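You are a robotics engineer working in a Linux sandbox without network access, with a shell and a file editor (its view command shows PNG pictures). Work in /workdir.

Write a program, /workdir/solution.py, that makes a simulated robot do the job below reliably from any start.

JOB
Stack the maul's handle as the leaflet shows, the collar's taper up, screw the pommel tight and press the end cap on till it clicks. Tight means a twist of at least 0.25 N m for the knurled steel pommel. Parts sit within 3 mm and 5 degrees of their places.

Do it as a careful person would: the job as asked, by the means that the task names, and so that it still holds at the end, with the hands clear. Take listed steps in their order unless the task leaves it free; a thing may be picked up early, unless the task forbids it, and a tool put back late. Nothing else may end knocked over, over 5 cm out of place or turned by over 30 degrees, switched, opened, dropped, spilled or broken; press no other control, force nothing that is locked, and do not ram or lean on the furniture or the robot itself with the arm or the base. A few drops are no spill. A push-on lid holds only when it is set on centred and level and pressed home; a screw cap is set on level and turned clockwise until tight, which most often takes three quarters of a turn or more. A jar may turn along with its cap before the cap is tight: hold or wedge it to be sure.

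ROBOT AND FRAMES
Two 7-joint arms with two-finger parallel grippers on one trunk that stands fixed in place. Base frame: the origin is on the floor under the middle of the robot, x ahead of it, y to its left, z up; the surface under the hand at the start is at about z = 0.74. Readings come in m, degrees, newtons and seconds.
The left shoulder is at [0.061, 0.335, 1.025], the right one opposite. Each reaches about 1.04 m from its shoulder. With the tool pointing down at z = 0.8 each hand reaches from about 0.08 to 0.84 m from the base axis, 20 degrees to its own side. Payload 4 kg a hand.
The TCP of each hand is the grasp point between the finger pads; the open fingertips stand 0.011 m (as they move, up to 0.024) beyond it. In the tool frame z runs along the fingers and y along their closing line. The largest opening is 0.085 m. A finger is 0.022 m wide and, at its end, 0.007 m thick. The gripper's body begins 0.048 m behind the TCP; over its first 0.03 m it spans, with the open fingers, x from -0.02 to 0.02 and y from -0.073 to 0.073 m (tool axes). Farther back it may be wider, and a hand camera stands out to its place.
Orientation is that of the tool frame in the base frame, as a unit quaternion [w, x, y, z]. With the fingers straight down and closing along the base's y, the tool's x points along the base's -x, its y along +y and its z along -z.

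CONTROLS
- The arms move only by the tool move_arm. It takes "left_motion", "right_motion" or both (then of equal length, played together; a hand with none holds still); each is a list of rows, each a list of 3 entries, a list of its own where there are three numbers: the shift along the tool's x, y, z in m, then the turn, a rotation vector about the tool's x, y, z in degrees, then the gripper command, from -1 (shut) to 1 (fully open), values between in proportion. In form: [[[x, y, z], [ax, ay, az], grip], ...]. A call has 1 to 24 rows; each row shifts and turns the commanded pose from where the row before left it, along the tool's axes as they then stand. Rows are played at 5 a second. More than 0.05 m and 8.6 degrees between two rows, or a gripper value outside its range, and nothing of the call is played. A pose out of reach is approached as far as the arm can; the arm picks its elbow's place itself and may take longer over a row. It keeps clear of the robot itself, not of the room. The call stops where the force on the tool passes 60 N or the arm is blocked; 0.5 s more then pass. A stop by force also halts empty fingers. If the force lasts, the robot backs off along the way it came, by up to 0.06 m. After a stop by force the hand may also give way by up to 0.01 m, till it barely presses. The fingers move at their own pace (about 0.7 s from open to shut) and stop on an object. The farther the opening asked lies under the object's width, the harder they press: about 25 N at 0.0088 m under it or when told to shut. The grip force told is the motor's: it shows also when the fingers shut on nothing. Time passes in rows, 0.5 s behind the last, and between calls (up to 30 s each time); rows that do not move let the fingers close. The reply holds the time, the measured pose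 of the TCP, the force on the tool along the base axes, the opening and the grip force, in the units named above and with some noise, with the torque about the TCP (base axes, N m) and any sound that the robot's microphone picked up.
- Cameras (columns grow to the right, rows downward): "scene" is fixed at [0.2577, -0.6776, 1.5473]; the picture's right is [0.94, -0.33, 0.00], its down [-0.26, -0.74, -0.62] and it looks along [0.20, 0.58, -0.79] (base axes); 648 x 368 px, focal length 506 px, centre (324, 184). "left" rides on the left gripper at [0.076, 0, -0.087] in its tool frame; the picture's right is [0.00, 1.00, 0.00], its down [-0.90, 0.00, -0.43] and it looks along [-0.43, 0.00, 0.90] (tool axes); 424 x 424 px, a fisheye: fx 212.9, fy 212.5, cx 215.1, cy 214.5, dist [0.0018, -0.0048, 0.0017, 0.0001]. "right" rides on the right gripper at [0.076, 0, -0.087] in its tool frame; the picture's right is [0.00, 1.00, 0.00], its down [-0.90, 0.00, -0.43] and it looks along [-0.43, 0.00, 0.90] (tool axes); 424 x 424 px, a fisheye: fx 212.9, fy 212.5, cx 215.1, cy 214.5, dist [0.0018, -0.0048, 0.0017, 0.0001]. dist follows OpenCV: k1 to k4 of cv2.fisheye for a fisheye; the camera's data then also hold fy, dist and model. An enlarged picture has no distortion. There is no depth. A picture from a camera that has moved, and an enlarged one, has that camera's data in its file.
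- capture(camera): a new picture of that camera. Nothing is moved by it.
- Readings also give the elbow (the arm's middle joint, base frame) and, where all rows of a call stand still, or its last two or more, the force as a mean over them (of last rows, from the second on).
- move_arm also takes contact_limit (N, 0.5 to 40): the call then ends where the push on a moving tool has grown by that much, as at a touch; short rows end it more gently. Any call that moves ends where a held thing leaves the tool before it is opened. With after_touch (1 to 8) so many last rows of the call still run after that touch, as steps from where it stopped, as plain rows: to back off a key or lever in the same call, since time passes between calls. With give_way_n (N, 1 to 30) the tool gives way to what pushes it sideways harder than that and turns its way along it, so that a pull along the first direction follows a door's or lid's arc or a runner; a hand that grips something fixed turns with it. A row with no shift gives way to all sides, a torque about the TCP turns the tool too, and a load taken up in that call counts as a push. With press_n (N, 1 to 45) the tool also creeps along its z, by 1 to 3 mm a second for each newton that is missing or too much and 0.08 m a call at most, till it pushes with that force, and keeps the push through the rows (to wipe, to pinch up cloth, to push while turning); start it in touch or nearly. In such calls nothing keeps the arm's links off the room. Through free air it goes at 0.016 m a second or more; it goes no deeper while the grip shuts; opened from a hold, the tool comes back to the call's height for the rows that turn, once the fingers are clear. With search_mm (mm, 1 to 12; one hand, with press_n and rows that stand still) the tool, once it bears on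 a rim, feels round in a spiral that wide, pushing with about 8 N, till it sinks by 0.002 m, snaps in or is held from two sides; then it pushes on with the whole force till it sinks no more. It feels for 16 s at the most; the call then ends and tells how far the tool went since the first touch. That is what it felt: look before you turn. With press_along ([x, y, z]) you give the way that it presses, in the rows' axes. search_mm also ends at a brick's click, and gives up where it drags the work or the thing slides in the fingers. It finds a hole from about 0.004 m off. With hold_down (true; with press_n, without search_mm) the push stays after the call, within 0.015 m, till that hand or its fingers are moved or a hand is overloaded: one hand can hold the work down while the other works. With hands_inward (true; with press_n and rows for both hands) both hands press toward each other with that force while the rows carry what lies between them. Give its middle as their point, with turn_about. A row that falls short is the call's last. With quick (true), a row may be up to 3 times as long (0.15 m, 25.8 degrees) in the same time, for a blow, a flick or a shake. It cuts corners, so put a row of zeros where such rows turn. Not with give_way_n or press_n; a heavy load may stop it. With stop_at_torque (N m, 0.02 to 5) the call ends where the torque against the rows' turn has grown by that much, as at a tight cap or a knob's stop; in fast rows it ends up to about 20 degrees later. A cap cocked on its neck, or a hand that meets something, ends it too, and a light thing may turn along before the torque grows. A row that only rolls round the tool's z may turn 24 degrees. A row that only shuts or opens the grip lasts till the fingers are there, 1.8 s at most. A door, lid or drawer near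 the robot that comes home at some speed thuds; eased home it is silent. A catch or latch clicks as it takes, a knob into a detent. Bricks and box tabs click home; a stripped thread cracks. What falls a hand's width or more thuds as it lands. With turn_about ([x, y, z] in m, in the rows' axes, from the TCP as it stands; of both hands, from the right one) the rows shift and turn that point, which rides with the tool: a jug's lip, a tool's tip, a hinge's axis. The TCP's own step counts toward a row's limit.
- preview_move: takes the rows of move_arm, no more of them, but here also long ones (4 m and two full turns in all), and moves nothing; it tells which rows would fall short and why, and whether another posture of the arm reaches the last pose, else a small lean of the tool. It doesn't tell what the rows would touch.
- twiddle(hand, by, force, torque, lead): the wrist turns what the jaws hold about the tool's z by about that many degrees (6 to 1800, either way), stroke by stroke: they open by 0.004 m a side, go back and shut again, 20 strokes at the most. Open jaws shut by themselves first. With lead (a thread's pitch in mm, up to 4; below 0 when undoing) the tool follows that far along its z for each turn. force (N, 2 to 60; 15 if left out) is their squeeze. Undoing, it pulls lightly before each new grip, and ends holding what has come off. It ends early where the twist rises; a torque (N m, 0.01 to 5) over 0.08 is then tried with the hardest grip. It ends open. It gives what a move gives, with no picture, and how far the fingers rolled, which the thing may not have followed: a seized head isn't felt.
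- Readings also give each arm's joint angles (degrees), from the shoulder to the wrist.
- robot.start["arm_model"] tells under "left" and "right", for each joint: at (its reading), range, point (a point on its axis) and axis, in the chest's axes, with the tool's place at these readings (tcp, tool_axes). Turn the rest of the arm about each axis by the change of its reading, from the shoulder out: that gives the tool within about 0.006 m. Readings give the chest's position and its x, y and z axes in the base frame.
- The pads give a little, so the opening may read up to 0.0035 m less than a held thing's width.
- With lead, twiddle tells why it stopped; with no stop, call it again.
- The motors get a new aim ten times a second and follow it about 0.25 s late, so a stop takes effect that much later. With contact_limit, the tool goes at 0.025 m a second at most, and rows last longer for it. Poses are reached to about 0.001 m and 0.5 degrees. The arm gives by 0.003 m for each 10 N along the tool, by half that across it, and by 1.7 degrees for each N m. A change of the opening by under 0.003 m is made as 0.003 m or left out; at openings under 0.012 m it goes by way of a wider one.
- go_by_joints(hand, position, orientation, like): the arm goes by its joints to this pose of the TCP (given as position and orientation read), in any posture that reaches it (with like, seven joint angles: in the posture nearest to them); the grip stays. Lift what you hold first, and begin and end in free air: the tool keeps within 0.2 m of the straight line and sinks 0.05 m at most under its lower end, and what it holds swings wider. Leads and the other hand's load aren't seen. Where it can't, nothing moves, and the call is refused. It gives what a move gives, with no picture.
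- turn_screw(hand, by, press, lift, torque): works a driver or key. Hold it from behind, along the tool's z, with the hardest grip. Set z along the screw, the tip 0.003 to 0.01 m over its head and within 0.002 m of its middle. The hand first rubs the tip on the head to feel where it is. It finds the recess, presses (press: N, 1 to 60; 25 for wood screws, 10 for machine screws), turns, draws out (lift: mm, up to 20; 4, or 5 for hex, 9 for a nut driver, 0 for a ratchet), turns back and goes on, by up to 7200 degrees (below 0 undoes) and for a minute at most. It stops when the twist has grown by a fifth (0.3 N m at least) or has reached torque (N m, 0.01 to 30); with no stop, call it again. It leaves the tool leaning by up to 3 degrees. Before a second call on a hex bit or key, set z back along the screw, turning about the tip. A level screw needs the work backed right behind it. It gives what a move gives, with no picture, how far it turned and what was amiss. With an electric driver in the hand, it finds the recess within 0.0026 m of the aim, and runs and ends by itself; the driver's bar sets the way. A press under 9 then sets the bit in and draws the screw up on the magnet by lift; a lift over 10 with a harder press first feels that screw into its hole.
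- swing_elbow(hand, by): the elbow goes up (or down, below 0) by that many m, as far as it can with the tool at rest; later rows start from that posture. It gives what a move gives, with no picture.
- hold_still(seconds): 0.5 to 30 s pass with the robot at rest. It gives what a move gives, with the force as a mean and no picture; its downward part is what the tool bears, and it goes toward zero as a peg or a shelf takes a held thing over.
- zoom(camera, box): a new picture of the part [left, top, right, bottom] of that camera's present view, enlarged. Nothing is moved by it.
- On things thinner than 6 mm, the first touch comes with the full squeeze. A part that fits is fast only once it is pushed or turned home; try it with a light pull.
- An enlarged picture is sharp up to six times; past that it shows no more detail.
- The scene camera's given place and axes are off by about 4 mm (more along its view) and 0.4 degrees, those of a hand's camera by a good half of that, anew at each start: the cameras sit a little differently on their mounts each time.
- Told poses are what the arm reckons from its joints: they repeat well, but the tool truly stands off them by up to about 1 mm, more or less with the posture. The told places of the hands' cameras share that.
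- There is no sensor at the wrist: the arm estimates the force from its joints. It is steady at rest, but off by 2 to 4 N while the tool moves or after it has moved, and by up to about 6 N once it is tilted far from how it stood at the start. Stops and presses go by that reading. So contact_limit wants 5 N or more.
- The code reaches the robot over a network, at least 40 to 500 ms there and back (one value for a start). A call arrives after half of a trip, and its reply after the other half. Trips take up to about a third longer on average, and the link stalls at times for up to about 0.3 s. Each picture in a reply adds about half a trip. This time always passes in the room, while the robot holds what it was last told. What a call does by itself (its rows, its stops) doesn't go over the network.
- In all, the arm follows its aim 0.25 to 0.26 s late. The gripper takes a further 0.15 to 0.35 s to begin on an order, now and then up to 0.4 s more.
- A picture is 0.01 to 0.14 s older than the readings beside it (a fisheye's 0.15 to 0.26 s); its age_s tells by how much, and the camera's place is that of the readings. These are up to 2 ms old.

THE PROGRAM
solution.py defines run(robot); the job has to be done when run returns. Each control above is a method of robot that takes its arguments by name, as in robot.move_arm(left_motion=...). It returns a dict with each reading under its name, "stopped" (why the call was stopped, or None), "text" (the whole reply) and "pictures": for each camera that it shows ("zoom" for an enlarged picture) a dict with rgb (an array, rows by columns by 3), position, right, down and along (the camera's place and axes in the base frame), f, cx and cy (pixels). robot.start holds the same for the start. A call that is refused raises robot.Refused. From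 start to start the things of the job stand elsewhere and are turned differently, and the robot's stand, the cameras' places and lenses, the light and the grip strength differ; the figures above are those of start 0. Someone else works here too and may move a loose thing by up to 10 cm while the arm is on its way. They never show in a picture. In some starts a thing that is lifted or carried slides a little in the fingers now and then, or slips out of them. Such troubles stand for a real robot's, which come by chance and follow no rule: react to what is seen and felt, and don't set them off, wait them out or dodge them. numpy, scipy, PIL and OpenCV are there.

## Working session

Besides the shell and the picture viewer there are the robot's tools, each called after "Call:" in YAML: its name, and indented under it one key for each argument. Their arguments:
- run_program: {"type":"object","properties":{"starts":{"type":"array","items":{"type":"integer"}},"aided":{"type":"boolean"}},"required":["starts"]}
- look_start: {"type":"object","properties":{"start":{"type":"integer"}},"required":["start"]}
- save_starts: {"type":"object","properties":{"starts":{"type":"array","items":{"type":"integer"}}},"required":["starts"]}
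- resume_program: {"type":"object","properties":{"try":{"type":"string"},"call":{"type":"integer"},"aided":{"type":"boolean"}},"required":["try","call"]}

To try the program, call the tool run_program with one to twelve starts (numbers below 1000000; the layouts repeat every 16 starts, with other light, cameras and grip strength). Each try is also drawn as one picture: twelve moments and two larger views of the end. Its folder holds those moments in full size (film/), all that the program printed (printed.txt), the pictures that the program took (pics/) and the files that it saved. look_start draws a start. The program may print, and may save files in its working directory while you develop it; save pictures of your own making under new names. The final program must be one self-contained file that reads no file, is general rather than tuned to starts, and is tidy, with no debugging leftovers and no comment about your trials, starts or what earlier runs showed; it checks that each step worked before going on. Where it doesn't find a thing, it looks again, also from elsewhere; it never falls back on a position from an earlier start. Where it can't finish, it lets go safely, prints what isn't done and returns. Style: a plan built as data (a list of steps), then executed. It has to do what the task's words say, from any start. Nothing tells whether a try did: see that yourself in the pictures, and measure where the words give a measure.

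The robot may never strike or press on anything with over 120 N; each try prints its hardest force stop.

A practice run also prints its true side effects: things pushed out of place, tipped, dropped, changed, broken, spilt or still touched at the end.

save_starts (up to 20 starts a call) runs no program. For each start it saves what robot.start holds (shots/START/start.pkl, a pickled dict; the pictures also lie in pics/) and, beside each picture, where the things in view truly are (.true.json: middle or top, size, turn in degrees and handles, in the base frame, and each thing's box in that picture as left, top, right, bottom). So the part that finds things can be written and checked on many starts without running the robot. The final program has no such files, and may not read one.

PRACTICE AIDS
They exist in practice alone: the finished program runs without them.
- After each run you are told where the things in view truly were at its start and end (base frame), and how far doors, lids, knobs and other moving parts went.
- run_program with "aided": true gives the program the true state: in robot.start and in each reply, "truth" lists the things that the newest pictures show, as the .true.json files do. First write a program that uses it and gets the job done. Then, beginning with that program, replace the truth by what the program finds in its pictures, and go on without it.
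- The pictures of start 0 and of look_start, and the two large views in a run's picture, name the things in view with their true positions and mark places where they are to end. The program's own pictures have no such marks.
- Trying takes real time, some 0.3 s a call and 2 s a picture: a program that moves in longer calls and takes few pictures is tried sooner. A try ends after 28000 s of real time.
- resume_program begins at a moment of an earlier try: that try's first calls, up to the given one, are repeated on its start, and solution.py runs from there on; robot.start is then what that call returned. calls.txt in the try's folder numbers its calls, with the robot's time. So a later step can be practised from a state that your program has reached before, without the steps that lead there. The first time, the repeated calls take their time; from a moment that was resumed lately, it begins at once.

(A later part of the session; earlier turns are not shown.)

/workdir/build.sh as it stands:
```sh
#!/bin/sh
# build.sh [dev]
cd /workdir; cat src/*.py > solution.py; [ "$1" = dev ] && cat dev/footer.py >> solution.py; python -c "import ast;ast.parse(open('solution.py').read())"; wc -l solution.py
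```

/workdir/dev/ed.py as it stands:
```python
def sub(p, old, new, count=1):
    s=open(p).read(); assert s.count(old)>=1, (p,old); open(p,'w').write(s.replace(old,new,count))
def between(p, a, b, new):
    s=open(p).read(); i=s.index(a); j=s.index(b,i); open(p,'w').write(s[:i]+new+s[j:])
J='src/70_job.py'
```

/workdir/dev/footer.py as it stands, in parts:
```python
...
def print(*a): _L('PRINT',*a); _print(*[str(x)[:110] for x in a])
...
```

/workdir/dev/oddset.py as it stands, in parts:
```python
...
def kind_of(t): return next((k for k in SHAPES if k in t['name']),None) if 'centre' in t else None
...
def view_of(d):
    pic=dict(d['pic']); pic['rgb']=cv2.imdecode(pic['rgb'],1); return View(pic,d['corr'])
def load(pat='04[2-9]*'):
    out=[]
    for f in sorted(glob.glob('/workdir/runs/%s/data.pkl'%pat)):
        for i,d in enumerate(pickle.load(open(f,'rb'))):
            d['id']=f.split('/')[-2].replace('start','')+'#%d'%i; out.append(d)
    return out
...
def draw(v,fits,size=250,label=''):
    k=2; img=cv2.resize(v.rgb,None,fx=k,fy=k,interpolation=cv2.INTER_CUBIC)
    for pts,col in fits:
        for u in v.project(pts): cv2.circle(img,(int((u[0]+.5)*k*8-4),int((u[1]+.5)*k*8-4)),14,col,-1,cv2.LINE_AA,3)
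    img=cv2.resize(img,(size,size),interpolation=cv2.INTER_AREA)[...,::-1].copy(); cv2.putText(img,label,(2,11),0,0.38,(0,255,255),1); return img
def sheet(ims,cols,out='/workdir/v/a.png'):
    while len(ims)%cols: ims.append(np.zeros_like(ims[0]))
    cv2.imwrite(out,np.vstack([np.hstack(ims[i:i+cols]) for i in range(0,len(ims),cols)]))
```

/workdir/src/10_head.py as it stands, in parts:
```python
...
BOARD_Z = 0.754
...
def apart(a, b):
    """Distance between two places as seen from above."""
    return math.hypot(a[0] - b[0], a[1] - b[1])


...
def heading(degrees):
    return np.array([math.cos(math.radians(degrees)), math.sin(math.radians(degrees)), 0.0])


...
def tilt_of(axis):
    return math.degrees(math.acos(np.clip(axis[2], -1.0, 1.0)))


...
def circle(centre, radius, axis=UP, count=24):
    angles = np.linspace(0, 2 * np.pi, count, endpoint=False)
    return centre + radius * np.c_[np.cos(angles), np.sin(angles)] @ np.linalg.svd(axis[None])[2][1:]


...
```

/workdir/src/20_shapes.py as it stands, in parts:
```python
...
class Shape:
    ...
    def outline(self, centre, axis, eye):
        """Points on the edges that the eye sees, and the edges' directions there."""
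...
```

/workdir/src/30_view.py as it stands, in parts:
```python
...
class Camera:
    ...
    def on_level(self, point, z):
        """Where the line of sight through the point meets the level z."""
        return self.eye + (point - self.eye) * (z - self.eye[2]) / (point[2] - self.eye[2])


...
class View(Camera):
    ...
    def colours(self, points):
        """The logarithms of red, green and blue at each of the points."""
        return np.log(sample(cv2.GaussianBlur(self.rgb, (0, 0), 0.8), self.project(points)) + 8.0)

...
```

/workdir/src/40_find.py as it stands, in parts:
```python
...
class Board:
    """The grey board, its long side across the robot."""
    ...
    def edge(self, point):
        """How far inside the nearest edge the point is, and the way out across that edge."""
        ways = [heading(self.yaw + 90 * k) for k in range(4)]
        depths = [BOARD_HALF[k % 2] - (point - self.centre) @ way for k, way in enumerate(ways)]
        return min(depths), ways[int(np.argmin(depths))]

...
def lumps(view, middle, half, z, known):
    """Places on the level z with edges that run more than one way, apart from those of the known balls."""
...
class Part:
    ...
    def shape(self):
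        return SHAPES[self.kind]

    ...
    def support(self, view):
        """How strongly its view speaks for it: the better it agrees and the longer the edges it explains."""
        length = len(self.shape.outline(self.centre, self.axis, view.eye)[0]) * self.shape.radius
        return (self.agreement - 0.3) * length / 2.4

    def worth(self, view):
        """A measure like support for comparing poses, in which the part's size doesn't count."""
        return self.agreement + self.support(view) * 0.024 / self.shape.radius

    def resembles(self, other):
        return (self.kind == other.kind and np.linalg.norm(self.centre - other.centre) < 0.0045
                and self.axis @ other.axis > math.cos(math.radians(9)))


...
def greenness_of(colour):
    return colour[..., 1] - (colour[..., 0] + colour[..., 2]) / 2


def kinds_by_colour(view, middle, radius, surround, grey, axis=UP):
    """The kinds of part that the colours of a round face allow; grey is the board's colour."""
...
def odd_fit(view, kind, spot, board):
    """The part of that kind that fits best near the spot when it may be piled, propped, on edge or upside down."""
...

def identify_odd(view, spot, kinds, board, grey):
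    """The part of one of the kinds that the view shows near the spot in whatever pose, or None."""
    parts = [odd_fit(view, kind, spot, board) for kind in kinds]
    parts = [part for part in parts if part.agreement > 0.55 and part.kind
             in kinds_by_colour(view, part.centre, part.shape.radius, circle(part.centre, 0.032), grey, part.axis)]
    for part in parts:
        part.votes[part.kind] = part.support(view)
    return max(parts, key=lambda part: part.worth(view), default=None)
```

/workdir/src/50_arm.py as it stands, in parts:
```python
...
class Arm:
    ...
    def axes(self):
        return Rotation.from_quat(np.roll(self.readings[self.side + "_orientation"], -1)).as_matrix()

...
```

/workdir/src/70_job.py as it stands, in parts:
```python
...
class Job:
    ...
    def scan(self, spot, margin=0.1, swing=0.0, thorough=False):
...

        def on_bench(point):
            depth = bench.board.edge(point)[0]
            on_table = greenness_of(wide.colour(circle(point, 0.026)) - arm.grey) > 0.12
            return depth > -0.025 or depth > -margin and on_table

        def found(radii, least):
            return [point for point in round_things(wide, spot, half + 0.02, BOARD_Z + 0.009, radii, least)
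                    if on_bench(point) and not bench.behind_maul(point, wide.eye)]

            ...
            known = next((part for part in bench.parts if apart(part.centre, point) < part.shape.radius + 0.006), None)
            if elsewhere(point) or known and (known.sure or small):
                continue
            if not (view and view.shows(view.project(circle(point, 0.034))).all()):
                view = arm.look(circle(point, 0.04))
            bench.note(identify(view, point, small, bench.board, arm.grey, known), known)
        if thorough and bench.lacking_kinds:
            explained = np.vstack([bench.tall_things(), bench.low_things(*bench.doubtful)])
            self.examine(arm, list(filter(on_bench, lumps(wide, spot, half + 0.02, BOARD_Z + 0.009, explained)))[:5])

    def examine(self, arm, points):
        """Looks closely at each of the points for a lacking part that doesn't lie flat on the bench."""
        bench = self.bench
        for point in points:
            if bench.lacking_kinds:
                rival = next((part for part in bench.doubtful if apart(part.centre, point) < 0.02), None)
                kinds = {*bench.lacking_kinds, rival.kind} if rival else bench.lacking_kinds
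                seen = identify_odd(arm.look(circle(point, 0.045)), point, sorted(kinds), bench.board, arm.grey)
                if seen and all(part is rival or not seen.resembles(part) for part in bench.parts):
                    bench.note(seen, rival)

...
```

```bash
cd /workdir && for s in 58 63; do echo == $s; awk '/STEP x/{f=1} f' runs/046_start$s/log.txt | grep -E "PRINT|inspected|thud|pommel.*odd|odd.*pommel" | sed 's/true brass//; s/the commanded pose.*//; s/np.float64//; s/true knurled steel//' | cut -c1-130; done
```

```text
== 58
  85.9   inspected ('cap', 0, 0.82, ' end cap err [-0.7, 0.2, 1.0] tilt 0')
 117.3 PRINT MESS cap edge [('cap', [0.503, 0.033, 0.76], 180)]
 122.7   inspected ('cap', 176, 0.82, ' end cap err [-0.7, 0.7, 1.1] tilt 180')
 122.7 PRINT x cap: the cap lies otherwise than it seemed
 129.1   inspected ('cap', 172, 0.78, ' end cap err [0.1, -0.3, 0.2] tilt 180')
 154.7   inspected ('cap', 177, 0.86, ' end cap err [0.8, -0.2, -1.0] tilt 180')
 165.2   inspected ('cap', 168, 0.86, ' end cap err [0.9, -1.8, -2.3] tilt 180')
 190.8   inspected ('cap', 89, 0.8, ' end cap err [-0.7, -0.3, 0.1] tilt 90')
 202.5   inspected ('cap', 89, 0.76, ' end cap err [0.4, -1.6, 1.4] tilt 90')
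 226.5   inspected ('cap', 0, 0.75, ' end cap err [-0.7, -0.7, 0.8] tilt 0')
 226.5 PRINT x cap: the cap doesn't come to lie level
 236.3   inspected ('cap', 0, 0.79, ' end cap err [0.7, 1.0, 1.0] tilt 0')
 243.4 PRINT fetched cap
 247.6   inspected ('cap', 0, 0.79, ' end cap err [-0.6, 0.6, 0.7] tilt 0')
 255.9   #45 odd ['pommel'] ('pommel', 0, 0.92, (1.76)) [554.0, 71.0]  pommel err [-0.7, 0.8, 1.2] tilt 0
 255.9   inspected ('pommel', 0, 0.92, ' pommel err [-0.7, 0.8, 0.7] tilt 0')
 289.4   #49 odd ['pommel'] None [553.0, 54.0]  pommel err [0.0, -8.0, -10.0] tilt 90
 289.4   #50 odd ['pommel'] None [291.0, 17.0]  collar err [-103.0, 93.0, 3.0] tilt 0
 289.4   #51 odd ['pommel'] None [477.0, -106.0]  shim err [2.0, 9.0, 0.0] tilt 0
 289.4   #52 odd ['pommel'] None [596.0, 10.0] true black err [1.0, -3.0, 5.0] tilt 0
 289.4   #53 odd ['pommel'] None [451.0, -4.0] true red err [3.0, -4.0, 5.0] tilt 0
 289.4 PRINT MESS pommel edge [('pommel', [0.553, 0.062, 0.773], 90)]
 332.6   #71 odd ['pommel'] None [349.0, -230.0]  collar err [-45.0, -154.0, 3.0] tilt 0
 332.6   #72 odd ['pommel'] None [660.0, -229.0] true orange err [43.0, -48.0, 4.0] tilt 0
 332.6   #73 odd ['pommel'] None [290.0, -230.0]  collar err [-104.0, -154.0, 3.0] tilt 0
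 332.6   #74 odd ['pommel'] None [294.0, -201.0]  collar err [-100.0, -125.0, 3.0] tilt 0
 332.6   #75 odd ['pommel'] None [475.0, -122.0]  shim err [0.0, -7.0, 0.0] tilt 0
 338.1   #78 odd ['pommel'] None [554.0, 54.0]  pommel err [1.0, -8.0, -10.0] tilt 90
 338.1   #79 odd ['pommel'] None [294.0, -69.0]  collar err [-100.0, 7.0, 3.0] tilt 0
 338.1   #80 odd ['pommel'] None [595.0, 7.0] true black err [0.0, -6.0, 5.0] tilt 0
 338.1   #81 odd ['pommel'] None [450.0, -5.0] true red err [2.0, -5.0, 5.0] tilt 0
 338.1   #82 odd ['pommel'] None [409.0, 115.0] true maul head err [-5.0, -46.0, -88.0] tilt 0
 346.8   #84 odd ['pommel'] None [296.0, 191.0] true cream err [-89.0, -83.0, 4.0] tilt 0
 346.8   #85 odd ['pommel'] None [560.0, 64.0]  pommel err [7.0, 2.0, -10.0] tilt 90
 346.8   #86 odd ['pommel'] None [551.0, 375.0] true red err [-1.0, -10.0, 5.0] tilt 0
 346.8   #87 odd ['pommel'] None [399.0, 109.0] true maul head err [-15.0, -52.0, -88.0] tilt 0
 346.8   #88 odd ['pommel'] None [474.0, 246.0]  shim err [-1.0, -9.0, 0.0] tilt 0
 353.6   #90 odd ['pommel'] None [582.0, 580.0] true yellow duster err [-80.0, -79.0, 0.0] tilt None
 353.6   #91 odd ['pommel'] None [298.0, 344.0] true cream err [-87.0, 70.0, 4.0] tilt 0
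 353.6   #92 odd ['pommel'] None [353.0, 462.0] true cream err [-32.0, 188.0, 4.0] tilt 0
 353.6   #93 odd ['pommel'] None [667.0, 461.0] true black err [6.0, 33.0, 5.0] tilt 0
 353.6   #94 odd ['pommel'] None [653.0, 427.0] true black err [-8.0, -1.0, 5.0] tilt 0
 363.3   #97 odd ['pommel'] None [616.0, 664.0] true yellow duster err [-46.0, 5.0, 0.0] tilt None
 363.3   #98 odd ['pommel'] None [695.0, 655.0] true yellow duster err [33.0, -4.0, 0.0] tilt None
 363.3   #99 odd ['pommel'] None [544.0, 625.0] true yellow duster err [-118.0, -34.0, 0.0] tilt None
 363.3   #100 odd ['pommel'] None [737.0, 648.0] true yellow duster err [75.0, -11.0, 0.0] tilt None
 363.3   #101 odd ['pommel'] None [746.0, 674.0] true yellow duster err [84.0, 15.0, 0.0] tilt None
 370.6   #103 odd ['pommel'] None [581.0, 583.0] true black err [-80.0, 155.0, 5.0] tilt 0
 370.6   #104 odd ['pommel'] None [295.0, 342.0] true cream err [-90.0, 68.0, 4.0] tilt 0
 370.6   #105 odd ['pommel'] None [665.0, 460.0] true black err [4.0, 32.0, 5.0] tilt 0
 370.6   #106 odd ['pommel'] None [352.0, 462.0] true cream err [-33.0, 188.0, 4.0] tilt 0
 370.6   #107 odd ['pommel'] None [667.0, 244.0] true orange err [-3.0, 21.0, 4.0] tilt 0
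 377.2   #109 odd ['pommel'] None [557.0, 44.0]  pommel err [4.0, -18.0, -10.0] tilt 90
 377.2   #110 odd ['pommel'] None [558.0, 62.0]  pommel err [5.0, 0.0, -10.0] tilt 90
 377.2   #111 odd ['pommel'] None [553.0, 383.0] true red err [1.0, -2.0, 5.0] tilt 0
 377.2   #112 odd ['pommel'] None [296.0, 215.0] true cream err [-89.0, -59.0, 4.0] tilt 0
 377.2   #113 odd ['pommel'] None [477.0, 247.0]  shim err [2.0, -8.0, 0.0] tilt 0
 383.9   #116 odd ['pommel'] None [554.0, 52.0]  pommel err [1.0, -10.0, -10.0] tilt 90
 383.9   #117 odd ['pommel'] None [313.0, -94.0]  collar err [-81.0, -18.0, 3.0] tilt 0
 383.9   #118 odd ['pommel'] None [596.0, 7.0] true black err [1.0, -6.0, 5.0] tilt 0
 383.9   #119 odd ['pommel'] None [410.0, 114.0] true maul head err [-4.0, -47.0, -88.0] tilt 0
 383.9   #120 odd ['pommel'] None [300.0, -64.0]  collar err [-94.0, 12.0, 3.0] tilt 0
 397.3   #122 odd ['pommel'] None [351.0, -231.0]  collar err [-43.0, -155.0, 3.0] tilt 0
 397.3   #123 odd ['pommel'] None [661.0, -229.0] true orange err [44.0, -48.0, 4.0] tilt 0
 397.3   #124 odd ['pommel'] None [449.0, -17.0] true red err [1.0, -17.0, 5.0] tilt 0
 397.3   #125 odd ['pommel'] None [474.0, -122.0]  shim err [-1.0, -7.0, 0.0] tilt 0
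 397.3   #126 odd ['pommel'] None [698.0, -64.0] true black err [103.0, -77.0, 5.0] tilt 0
 404.1   #128 odd ['pommel'] ('pommel', 68, 0.58, (1.09)) [662.0, -236.0] true orange err [29.2, -77.7, 12.5] tilt 0
 412.7   #129 odd ['pommel'] None [646.0, -259.0] true orange err [29.2, -77.7, 12.5] tilt 0
 412.7   inspected None
 416.6   #131 odd ['pommel'] None [663.0, -231.0] true orange err [46.2, -49.7, 4.0] tilt 0
 416.6   #132 odd ['pommel'] None [478.0, -124.0]  shim err [3.2, -8.7, 0.0] tilt 0
 416.6   #133 odd ['pommel'] None [619.0, -189.0] true orange err [2.2, -7.7, 4.0] tilt 0
 416.6   #134 odd ['pommel'] None [474.0, -90.0]  shim err [-0.8, 25.3, 0.0] tilt 0
 416.6   #135 odd ['pommel'] None [425.0, -90.0]  collar err [31.2, -13.7, 3.0] tilt 0
 416.6 PRINT x pommel: the pommel is not where it was
 458.0   #152 odd ['pommel'] None [349.0, -231.0]  collar err [-45.0, -155.0, 3.0] tilt 0
 458.0   #153 odd ['pommel'] None [660.0, -229.0] true orange err [43.0, -48.0, 4.0] tilt 0
 458.0   #154 odd ['pommel'] None [475.0, -123.0]  shim err [0.0, -8.0, 0.0] tilt 0
 458.0   #155 odd ['pommel'] None [613.0, -189.0] true orange err [-4.0, -8.0, 4.0] tilt 0
 458.0   #156 odd ['pommel'] None [394.0, -81.0]  collar err [0.0, -5.0, 3.0] tilt 0
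 464.6   #159 odd ['pommel'] ('pommel', 91, 0.58, (1.09)) [554.0, 54.0]  pommel err [-6.0, -2.3, -1.2] tilt 90
 474.5   #160 odd ['pommel'] ('pommel', 91, 0.8, (1.52)) [547.0, 60.0]  pommel err [0.2, -1.4, 0.2] tilt 90
 474.5   inspected ('pommel', 91, 0.8, ' pommel err [0.2, -1.4, 0.2] tilt 90')
 496.4   #161 odd ['pommel'] ('pommel', 0, 0.83, (1.64)) [554.0, 64.0]  pommel err [-1.6, 1.1, 1.1] tilt 0
 496.4   inspected ('pommel', 0, 0.83, ' pommel err [-1.4, 0.8, 0.5] tilt 0')
 504.5   #162 odd ['pommel'] ('pommel', 1, 0.83, (1.62)) [555.0, 59.0]  pommel err [0.4, -0.6, 0.4] tilt 0
 504.5   inspected ('pommel', 0, 0.82, ' pommel err [0.2, -0.5, 0.0] tilt 0')
 512.7 PRINT fetched pommel
 513.2 PRINT x pommel: the right arm was stopped: stopped in row 1 (right hand): the held thing left the tool; 
 525.0   #166 odd ['pommel'] ('pommel', 0, 0.84, (1.66)) [555.0, 56.0]  pommel err [-0.3, 0.6, 2.1] tilt 0
 525.0   inspected ('pommel', 0, 0.83, ' pommel err [-0.1, 0.1, 1.1] tilt 0')
 532.7 PRINT fetched pommel
 537.5   #167 odd ['pommel'] ('pommel', 0, 0.84, (1.65)) [554.0, 64.0]  pommel err [0.0, -0.2, -0.7] tilt 0
 537.5   inspected ('pommel', 0, 0.83, ' pommel err [-0.1, 0.1, -0.1] tilt 0')
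 542.7   inspected ('cap', 0, 0.83, ' end cap err [-1.6, -0.4, 1.0] tilt 0')
 573.6 PRINT MESS cap edge [('cap', [0.59, -0.083, 0.761], 153)]
 582.0   inspected ('cap', 152, 0.86, ' end cap err [-1.0, 0.8, -1.6] tilt 153')
 582.0 PRINT x cap: the cap lies otherwise than it seemed
 596.7   inspected ('cap', 149, 0.78, ' end cap err [-0.6, -0.3, -2.1] tilt 153')
 625.7   inspected None
 635.3   inspected ('cap', 89, 0.76, ' end cap err [-0.1, -1.0, 0.3] tilt 90')
 661.2   inspected ('cap', 0, 0.74, ' end cap err [-1.1, -1.2, 0.8] tilt 0')
 667.4   inspected ('cap', 0, 0.77, ' end cap err [0.7, -1.5, 1.1] tilt 0')
 674.6 PRINT fetched cap
 679.5   inspected ('cap', 0, 0.78, ' end cap err [0.2, 0.3, 0.4] tilt 0')
 679.5 PRINT The maul is assembled.
== 63
  85.1   inspected ('cap', 0, 0.84, ' end cap err [1.0, -0.7, 0.7] tilt 0')
 114.6 PRINT MESS cap edge [('cap', [0.349, 0.122, 0.762], 90)]
 123.2   inspected ('cap', 90, 0.77, ' end cap err [-0.5, -0.4, -0.2] tilt 90')
 143.9   inspected ('cap', 0, 0.79, ' end cap err [0.7, -0.6, 1.1] tilt 0')
 149.4   inspected ('cap', 0, 0.78, ' end cap err [1.0, -1.1, 0.9] tilt 0')
 156.3 PRINT fetched cap
 161.2   inspected ('cap', 0, 0.78, ' end cap err [0.6, -0.7, 1.0] tilt 0')
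 168.9   #41 odd ['pommel'] ('pommel', 0, 0.88, (1.64)) [350.0, 36.0]  pommel err [-0.6, -1.9, 1.2] tilt 0
 168.9   inspected ('pommel', 0, 0.88, ' pommel err [-0.7, -1.9, 0.5] tilt 0')
 194.2   #45 odd ['pommel'] None [249.0, 53.0] true red err [-45.6, 18.8, 5.0] tilt 0
 194.2   #46 odd ['pommel'] None [361.0, 10.0]  pommel err [2.4, -4.2, -10.0] tilt 90
 194.2   #47 odd ['pommel'] None [506.0, -99.0] true orange err [-74.6, 60.8, 4.0] tilt 0
 194.2   #48 odd ['pommel'] None [411.0, 106.0]  shim err [-4.6, -12.2, 0.0] tilt 0
 194.2   #49 odd ['pommel'] None [295.0, 22.0] true red err [0.4, -12.2, 5.0] tilt 0
 194.2 PRINT MESS pommel edge [('pommel', [0.359, 0.014, 0.773], 90)]
 240.7   #65 odd ['pommel'] None [533.0, 430.0] true yellow duster err [-78.9, -79.0, 0.0] tilt None
 240.7   #66 odd ['pommel'] None [603.0, 322.0] true black err [24.1, 32.0, 5.0] tilt 0
 240.7   #67 odd ['pommel'] None [297.0, 324.0] true cream err [-104.9, 74.0, 4.0] tilt 0
 240.7   #68 odd ['pommel'] None [579.0, 289.0] true black err [0.1, -1.0, 5.0] tilt 0
 240.7   #69 odd ['pommel'] None [308.0, 166.0]  end cap err [-7.9, 8.0, 3.0] tilt 0
 247.9   #72 odd ['pommel'] None [239.0, -9.0] true red err [-56.0, -43.0, 5.0] tilt 0
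 247.9   #73 odd ['pommel'] None [362.0, 11.0]  pommel err [3.0, -3.0, -10.0] tilt 90
 247.9   #74 odd ['pommel'] None [303.0, 27.0] true red err [8.0, -7.0, 5.0] tilt 0
 247.9   #75 odd ['pommel'] None [421.0, 55.0] true red err [7.0, -6.0, 5.0] tilt 0
 247.9   #76 odd ['pommel'] None [510.0, 85.0] true black err [1.0, -6.0, 5.0] tilt 0
 258.0   #80 odd ['pommel'] None [251.0, -4.0] true red err [-44.0, -38.0, 5.0] tilt 0
 258.0   #81 odd ['pommel'] None [498.0, -88.0] true maul head err [17.0, -42.0, -88.0] tilt 0
 258.0   #82 odd ['pommel'] None [294.0, 25.0] true red err [-1.0, -9.0, 5.0] tilt 0
 258.0   #83 odd ['pommel'] ('pommel', 95, 0.6, (1.15)) [368.0, 0.0]  pommel err [2.1, -8.6, -0.8] tilt 90
 269.1   #84 odd ['pommel'] None [361.0, 5.0]  pommel err [2.1, -8.6, -0.8] tilt 90
 269.1   inspected None
 273.5   #88 odd ['pommel'] None [249.0, 44.0] true red err [-45.9, 10.4, 5.0] tilt 0
 273.5   #89 odd ['pommel'] None [362.0, 8.0]  pommel err [3.1, -5.6, -10.0] tilt 90
 273.5   #90 odd ['pommel'] None [506.0, -99.0] true orange err [-74.9, 61.4, 4.0] tilt 0
 273.5   #91 odd ['pommel'] None [414.0, 96.0]  shim err [-1.9, -21.6, 0.0] tilt 0
 273.5   #92 odd ['pommel'] None [507.0, 83.0] true black err [-1.9, -7.6, 5.0] tilt 0
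 273.5 PRINT x pommel: the pommel is not where it was
 317.2   #111 odd ['pommel'] None [533.0, 430.0] true yellow duster err [-78.9, -79.0, 0.0] tilt None
 317.2   #112 odd ['pommel'] None [297.0, 325.0] true cream err [-104.9, 75.0, 4.0] tilt 0
 317.2   #113 odd ['pommel'] None [603.0, 322.0] true black err [24.1, 32.0, 5.0] tilt 0
 317.2   #114 odd ['pommel'] ('pommel', 106, 0.56, (1.03)) [240.0, 244.0]  end cap err [-85.9, 95.2, -1.9] tilt 0
 328.4   #115 odd ['pommel'] None [230.0, 253.0]  end cap err [-85.9, 95.2, -1.9] tilt 0
 328.4   inspected None
 333.0   #117 odd ['pommel'] None [292.0, 326.0] true cream err [-109.9, 76.2, 4.0] tilt 0
 333.0   #118 odd ['pommel'] None [412.0, 124.0]  shim err [-3.9, 6.2, 0.0] tilt 0
 333.0   #119 odd ['pommel'] None [502.0, 97.0] true black err [-6.9, 6.2, 5.0] tilt 0
 333.0   #120 odd ['pommel'] None [234.0, 181.0]  end cap err [-81.9, 23.2, 3.0] tilt 0
 333.0   #121 odd ['pommel'] None [315.0, 161.0]  end cap err [-0.9, 3.2, 3.0] tilt 0
 333.0 PRINT x pommel: the pommel is not where it was
 379.8   #137 odd ['pommel'] None [282.0, -372.0]  collar err [-111.1, -34.0, 3.0] tilt 0
 379.8   #138 odd ['pommel'] None [600.0, -367.0] true orange err [94.9, -131.0, 4.0] tilt 0
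 379.8   #139 odd ['pommel'] ('pommel', 75, 0.56, (1.03)) [237.0, -273.0]  collar err [-155.0, 60.7, -2.7] tilt 0
 392.2   #140 odd ['pommel'] ('pommel', 55, 0.59, (1.12)) [238.0, -277.0]  collar err [-167.5, 72.3, -4.2] tilt 0
 392.2   inspected ('pommel', 55, 0.59, ' collar err [-167.5, 72.3, -4.2] tilt 0')
 392.2 PRINT x pommel: the pommel lies otherwise than it seemed
 397.6   #141 odd ['pommel'] None [225.0, -266.0]  collar err [-167.5, 72.3, -4.2] tilt 0
 397.6   inspected None
 403.1   #143 odd ['pommel'] None [281.0, -368.0]  collar err [-111.5, -29.7, 3.0] tilt 0
 403.1   #144 odd ['pommel'] ('pommel', 6, 0.58, (1.01)) [317.0, -97.0] true cream err [-1.8, -3.2, 1.2] tilt 0
 403.1 PRINT x pommel: the pommel is not where it was
 411.0   #145 odd ['pommel'] None [318.0, -82.0] true cream err [-1.8, -3.2, 1.2] tilt 0
 411.0   inspected ('cream', 0, 0.86, 'true cream err [1.6, -0.0, 1.2] tilt 0')
 411.0 PRINT x pommel: the pommel lies otherwise than it seemed
 453.8   #167 odd ['pommel'] None [533.0, 430.0] true yellow duster err [-78.9, -79.0, 0.0] tilt None
 453.8   #168 odd ['pommel'] None [603.0, 322.0] true black err [24.1, 32.0, 5.0] tilt 0
 453.8   #169 odd ['pommel'] None [298.0, 325.0] true cream err [-103.9, 75.0, 4.0] tilt 0
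 453.8   #170 odd ['pommel'] ('pommel', 59, 0.59, (1.13)) [240.0, 243.0]  end cap err [-97.1, 96.6, -5.1] tilt 0
 465.5   #171 odd ['pommel'] None [219.0, 255.0]  end cap err [-97.1, 96.6, -5.1] tilt 0
 465.5   inspected None
 472.5   #174 odd ['pommel', 'shim'] ('shim', 3, 0.77, (1.49)) [415.0, 121.0]  shim err [3.6, -2.4, -6.5] tilt 0
 472.5   #175 odd ['pommel'] None [292.0, 328.0] true cream err [-110.1, 77.6, 4.0] tilt 0
 472.5   #176 odd ['pommel'] None [500.0, 99.0] true black err [-9.1, 7.6, 5.0] tilt 0
 472.5   #177 odd ['pommel'] None [226.0, 181.0]  end cap err [-90.1, 22.6, 3.0] tilt 0
 472.5   #178 odd ['pommel'] ('pommel', 7, 0.56, (0.95)) [394.0, 246.0] true cream err [-0.2, -0.7, 0.9] tilt 0
 472.5 PRINT x pommel: the pommel is not where it was
 487.6   #179 odd ['pommel'] None [402.0, 249.0] true cream err [-0.2, -0.7, 0.9] tilt 0
 487.6   inspected ('cream', 0, 0.86, 'true cream err [1.3, 1.2, 1.2] tilt 0')
 487.6 PRINT x pommel: the pommel lies otherwise than it seemed
 487.6 PRINT Stopped at 'x pommel': 7 tries failed
 487.6 PRINT Not done: x pommel; x cap
```

```bash
cd /workdir && cat > dev/t53.py <<'EOF'
exec(open('/workdir/dev/oddset.py').read())
D={d['id']:d for d in load('046*')}; ims=[]
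for i in ['046_58#49','046_58#78','046_58#85','046_58#159','046_58#160','046_63#46','046_63#73','046_63#84','046_58#128','046_63#114','046_63#139','046_63#140']:
    d=D[i]; v=view_of(d); b=Board(*d['board'])
    spot=v.on_level(v.eye+v.axes@np.r_[(np.array([212,212])-v.middle)/v.focal,1],0.765)
    p=odd_fit(v,'pommel',spot,b)
    ims.append(draw(v,[(p.shape.outline(p.centre,p.axis,v.eye)[0],(0,255,0))],320,'%s %d a%.2f'%(i,tilt_of(p.axis),p.agreement)))
sheet(ims,4)
EOF
python dev/t53.py
```

```text
(no output)
```

View /workdir/v/a.png

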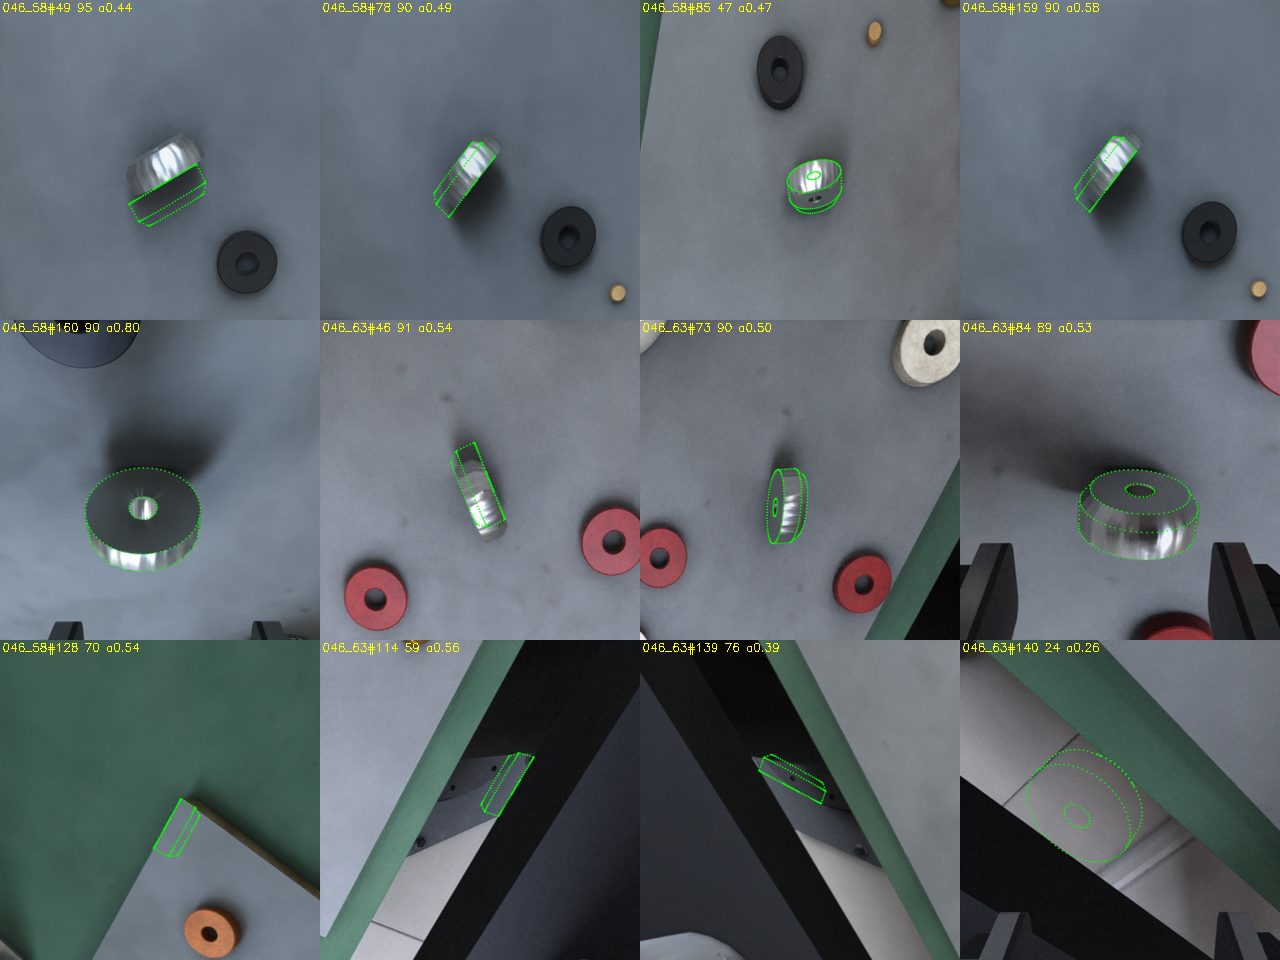

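```bash
cd /workdir && python - <<'EOF'
exec(open('dev/ed.py').read())
between(J,'        def on_bench(point):','        def found(','''        def on_bench(point, overhang=0.025, green_share=0.5):
            depth = bench.board.edge(point)[0]
            green = greenness_of(wide.colours(circle(point, 0.026)) - arm.grey) > 0.12
            return depth > -overhang or depth > -margin and green.mean() >= green_share

''')
sub(J,'''            self.examine(arm, list(filter(on_bench, lumps(wide, spot, half + 0.02, BOARD_Z + 0.009, explained)))[:5])
''','''            points = lumps(wide, spot, half + 0.02, BOARD_Z + 0.009, explained)
            self.examine(arm, [point for point in points if on_bench(point, -0.01, 0.85)][:4])
''')
sub(J,'''                if seen and all(part is rival or not seen.resembles(part) for part in bench.parts):''','''                if seen and all(part is rival or apart(part.centre, seen.centre) > 0.006 for part in bench.parts):''')
EOF
cat > dev/t54.py <<'EOF'
exec(open('/workdir/dev/oddset.py').read())
import sys
rng=np.random.default_rng(int(sys.argv[1])); R=[]
for f in sorted(glob.glob('/workdir/runs/0[34]*/data.pkl'))[int(sys.argv[1])::2]:
  for i,d in enumerate(pickle.load(open(f,'rb'))):
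    ex='examine' in d['tag']
    if not (ex or 'inspect' in d['tag'] and rng.random()<0.25) or not d['truth']: continue
    v=view_of(d); b=Board(*d['board'])
    spot=v.on_level(v.eye+v.axes@np.r_[(np.array([212,212])-v.middle)/v.focal,1],0.765)
    if not ex: spot=spot+0.04*heading(rng.uniform(0,360))
    if b.edge(spot)[0]<0.01 or any(kind_of(t)=='pommel' and apart(t['centre'],spot)<0.04 for t in d['truth']) or ex and rng.random()<0.4: continue
    p=odd_fit(v,'pommel',spot,b)
    near=min([apart(t['centre'],p.centre) for t in d['truth'] if kind_of(t)],default=1)
    R.append((ex,round(p.agreement,2),round(near*1000),round(b.edge(p.centre)[0]*1000)))
for e in (True,False): print(e,sum(r[0]==e for r in R),sorted([r[1:] for r in R if r[0]==e and r[2]>6])[-10:])
EOF
export OMP_NUM_THREADS=1 OPENBLAS_NUM_THREADS=1; time (python dev/t54.py 0 & python dev/t54.py 1; wait)
```

```text
True 19 [(0.23, 15, 40), (0.31, 13, 135), (0.36, 25, 16), (0.39, 128, 15), (0.39, 128, 15), (0.39, 135, 123), (0.46, 14, 49), (0.52, 9, 14), (0.53, 128, 15)]
False 67 [(0.29, 35, 115), (0.29, 38, 131), (0.31, 32, 93), (0.32, 43, 130), (0.33, 36, 117), (0.35, 42, 163), (0.37, 38, 18), (0.39, 35, 68), (0.47, 41, 32), (0.49, 37, 25)]
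True 27 [(0.16, 44, 103), (0.2, 88, 163), (0.24, 114, 67), (0.25, 10, 45), (0.3, 9, 80), (0.39, 135, 71), (0.41, 162, 14), (0.41, 185, 15), (0.47, 10, 113), (0.53, 7, 142)]
False 53 [(0.34, 32, 121), (0.34, 35, 46), (0.37, 24, 123), (0.4, 47, 63), (0.4, 52, 99), (0.42, 49, 80), (0.43, 34, 42), (0.45, 33, 49), (0.48, 37, 140), (0.6, 41, 167)]
real	0m48.412s
user	1m31.149s
sys	0m0.715s
```

```bash
cd /workdir && python - <<'EOF'
exec(open('dev/ed.py').read())
F='src/40_find.py'
s=open(F).read(); i=s.index('def identify_odd(')
open(F,'w').write(s[:i]+'''def identify_odd(view, spot, kinds, board, grey):
    """The part of one of the kinds that the view shows near the spot in whatever pose, or None."""
    parts = []
    for kind in kinds:
        part = odd_fit(view, kind, spot, board)
        allowed = kinds_by_colour(view, part.centre, part.shape.radius, circle(part.centre, 0.032), grey, part.axis)
        # Bright steel mirrors the board, so its edges are faint.
        if kind in allowed and part.agreement > (0.5 if kind == "pommel" else 0.6):
            part.votes[kind] = part.support(view)
            parts.append(part)
    return max(parts, key=lambda part: part.worth(view), default=None)
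''')
EOF
./build.sh dev; awk 'length>120' src/*.py; cp -r src src_backup_2200
```

```text
1795 solution.py
```

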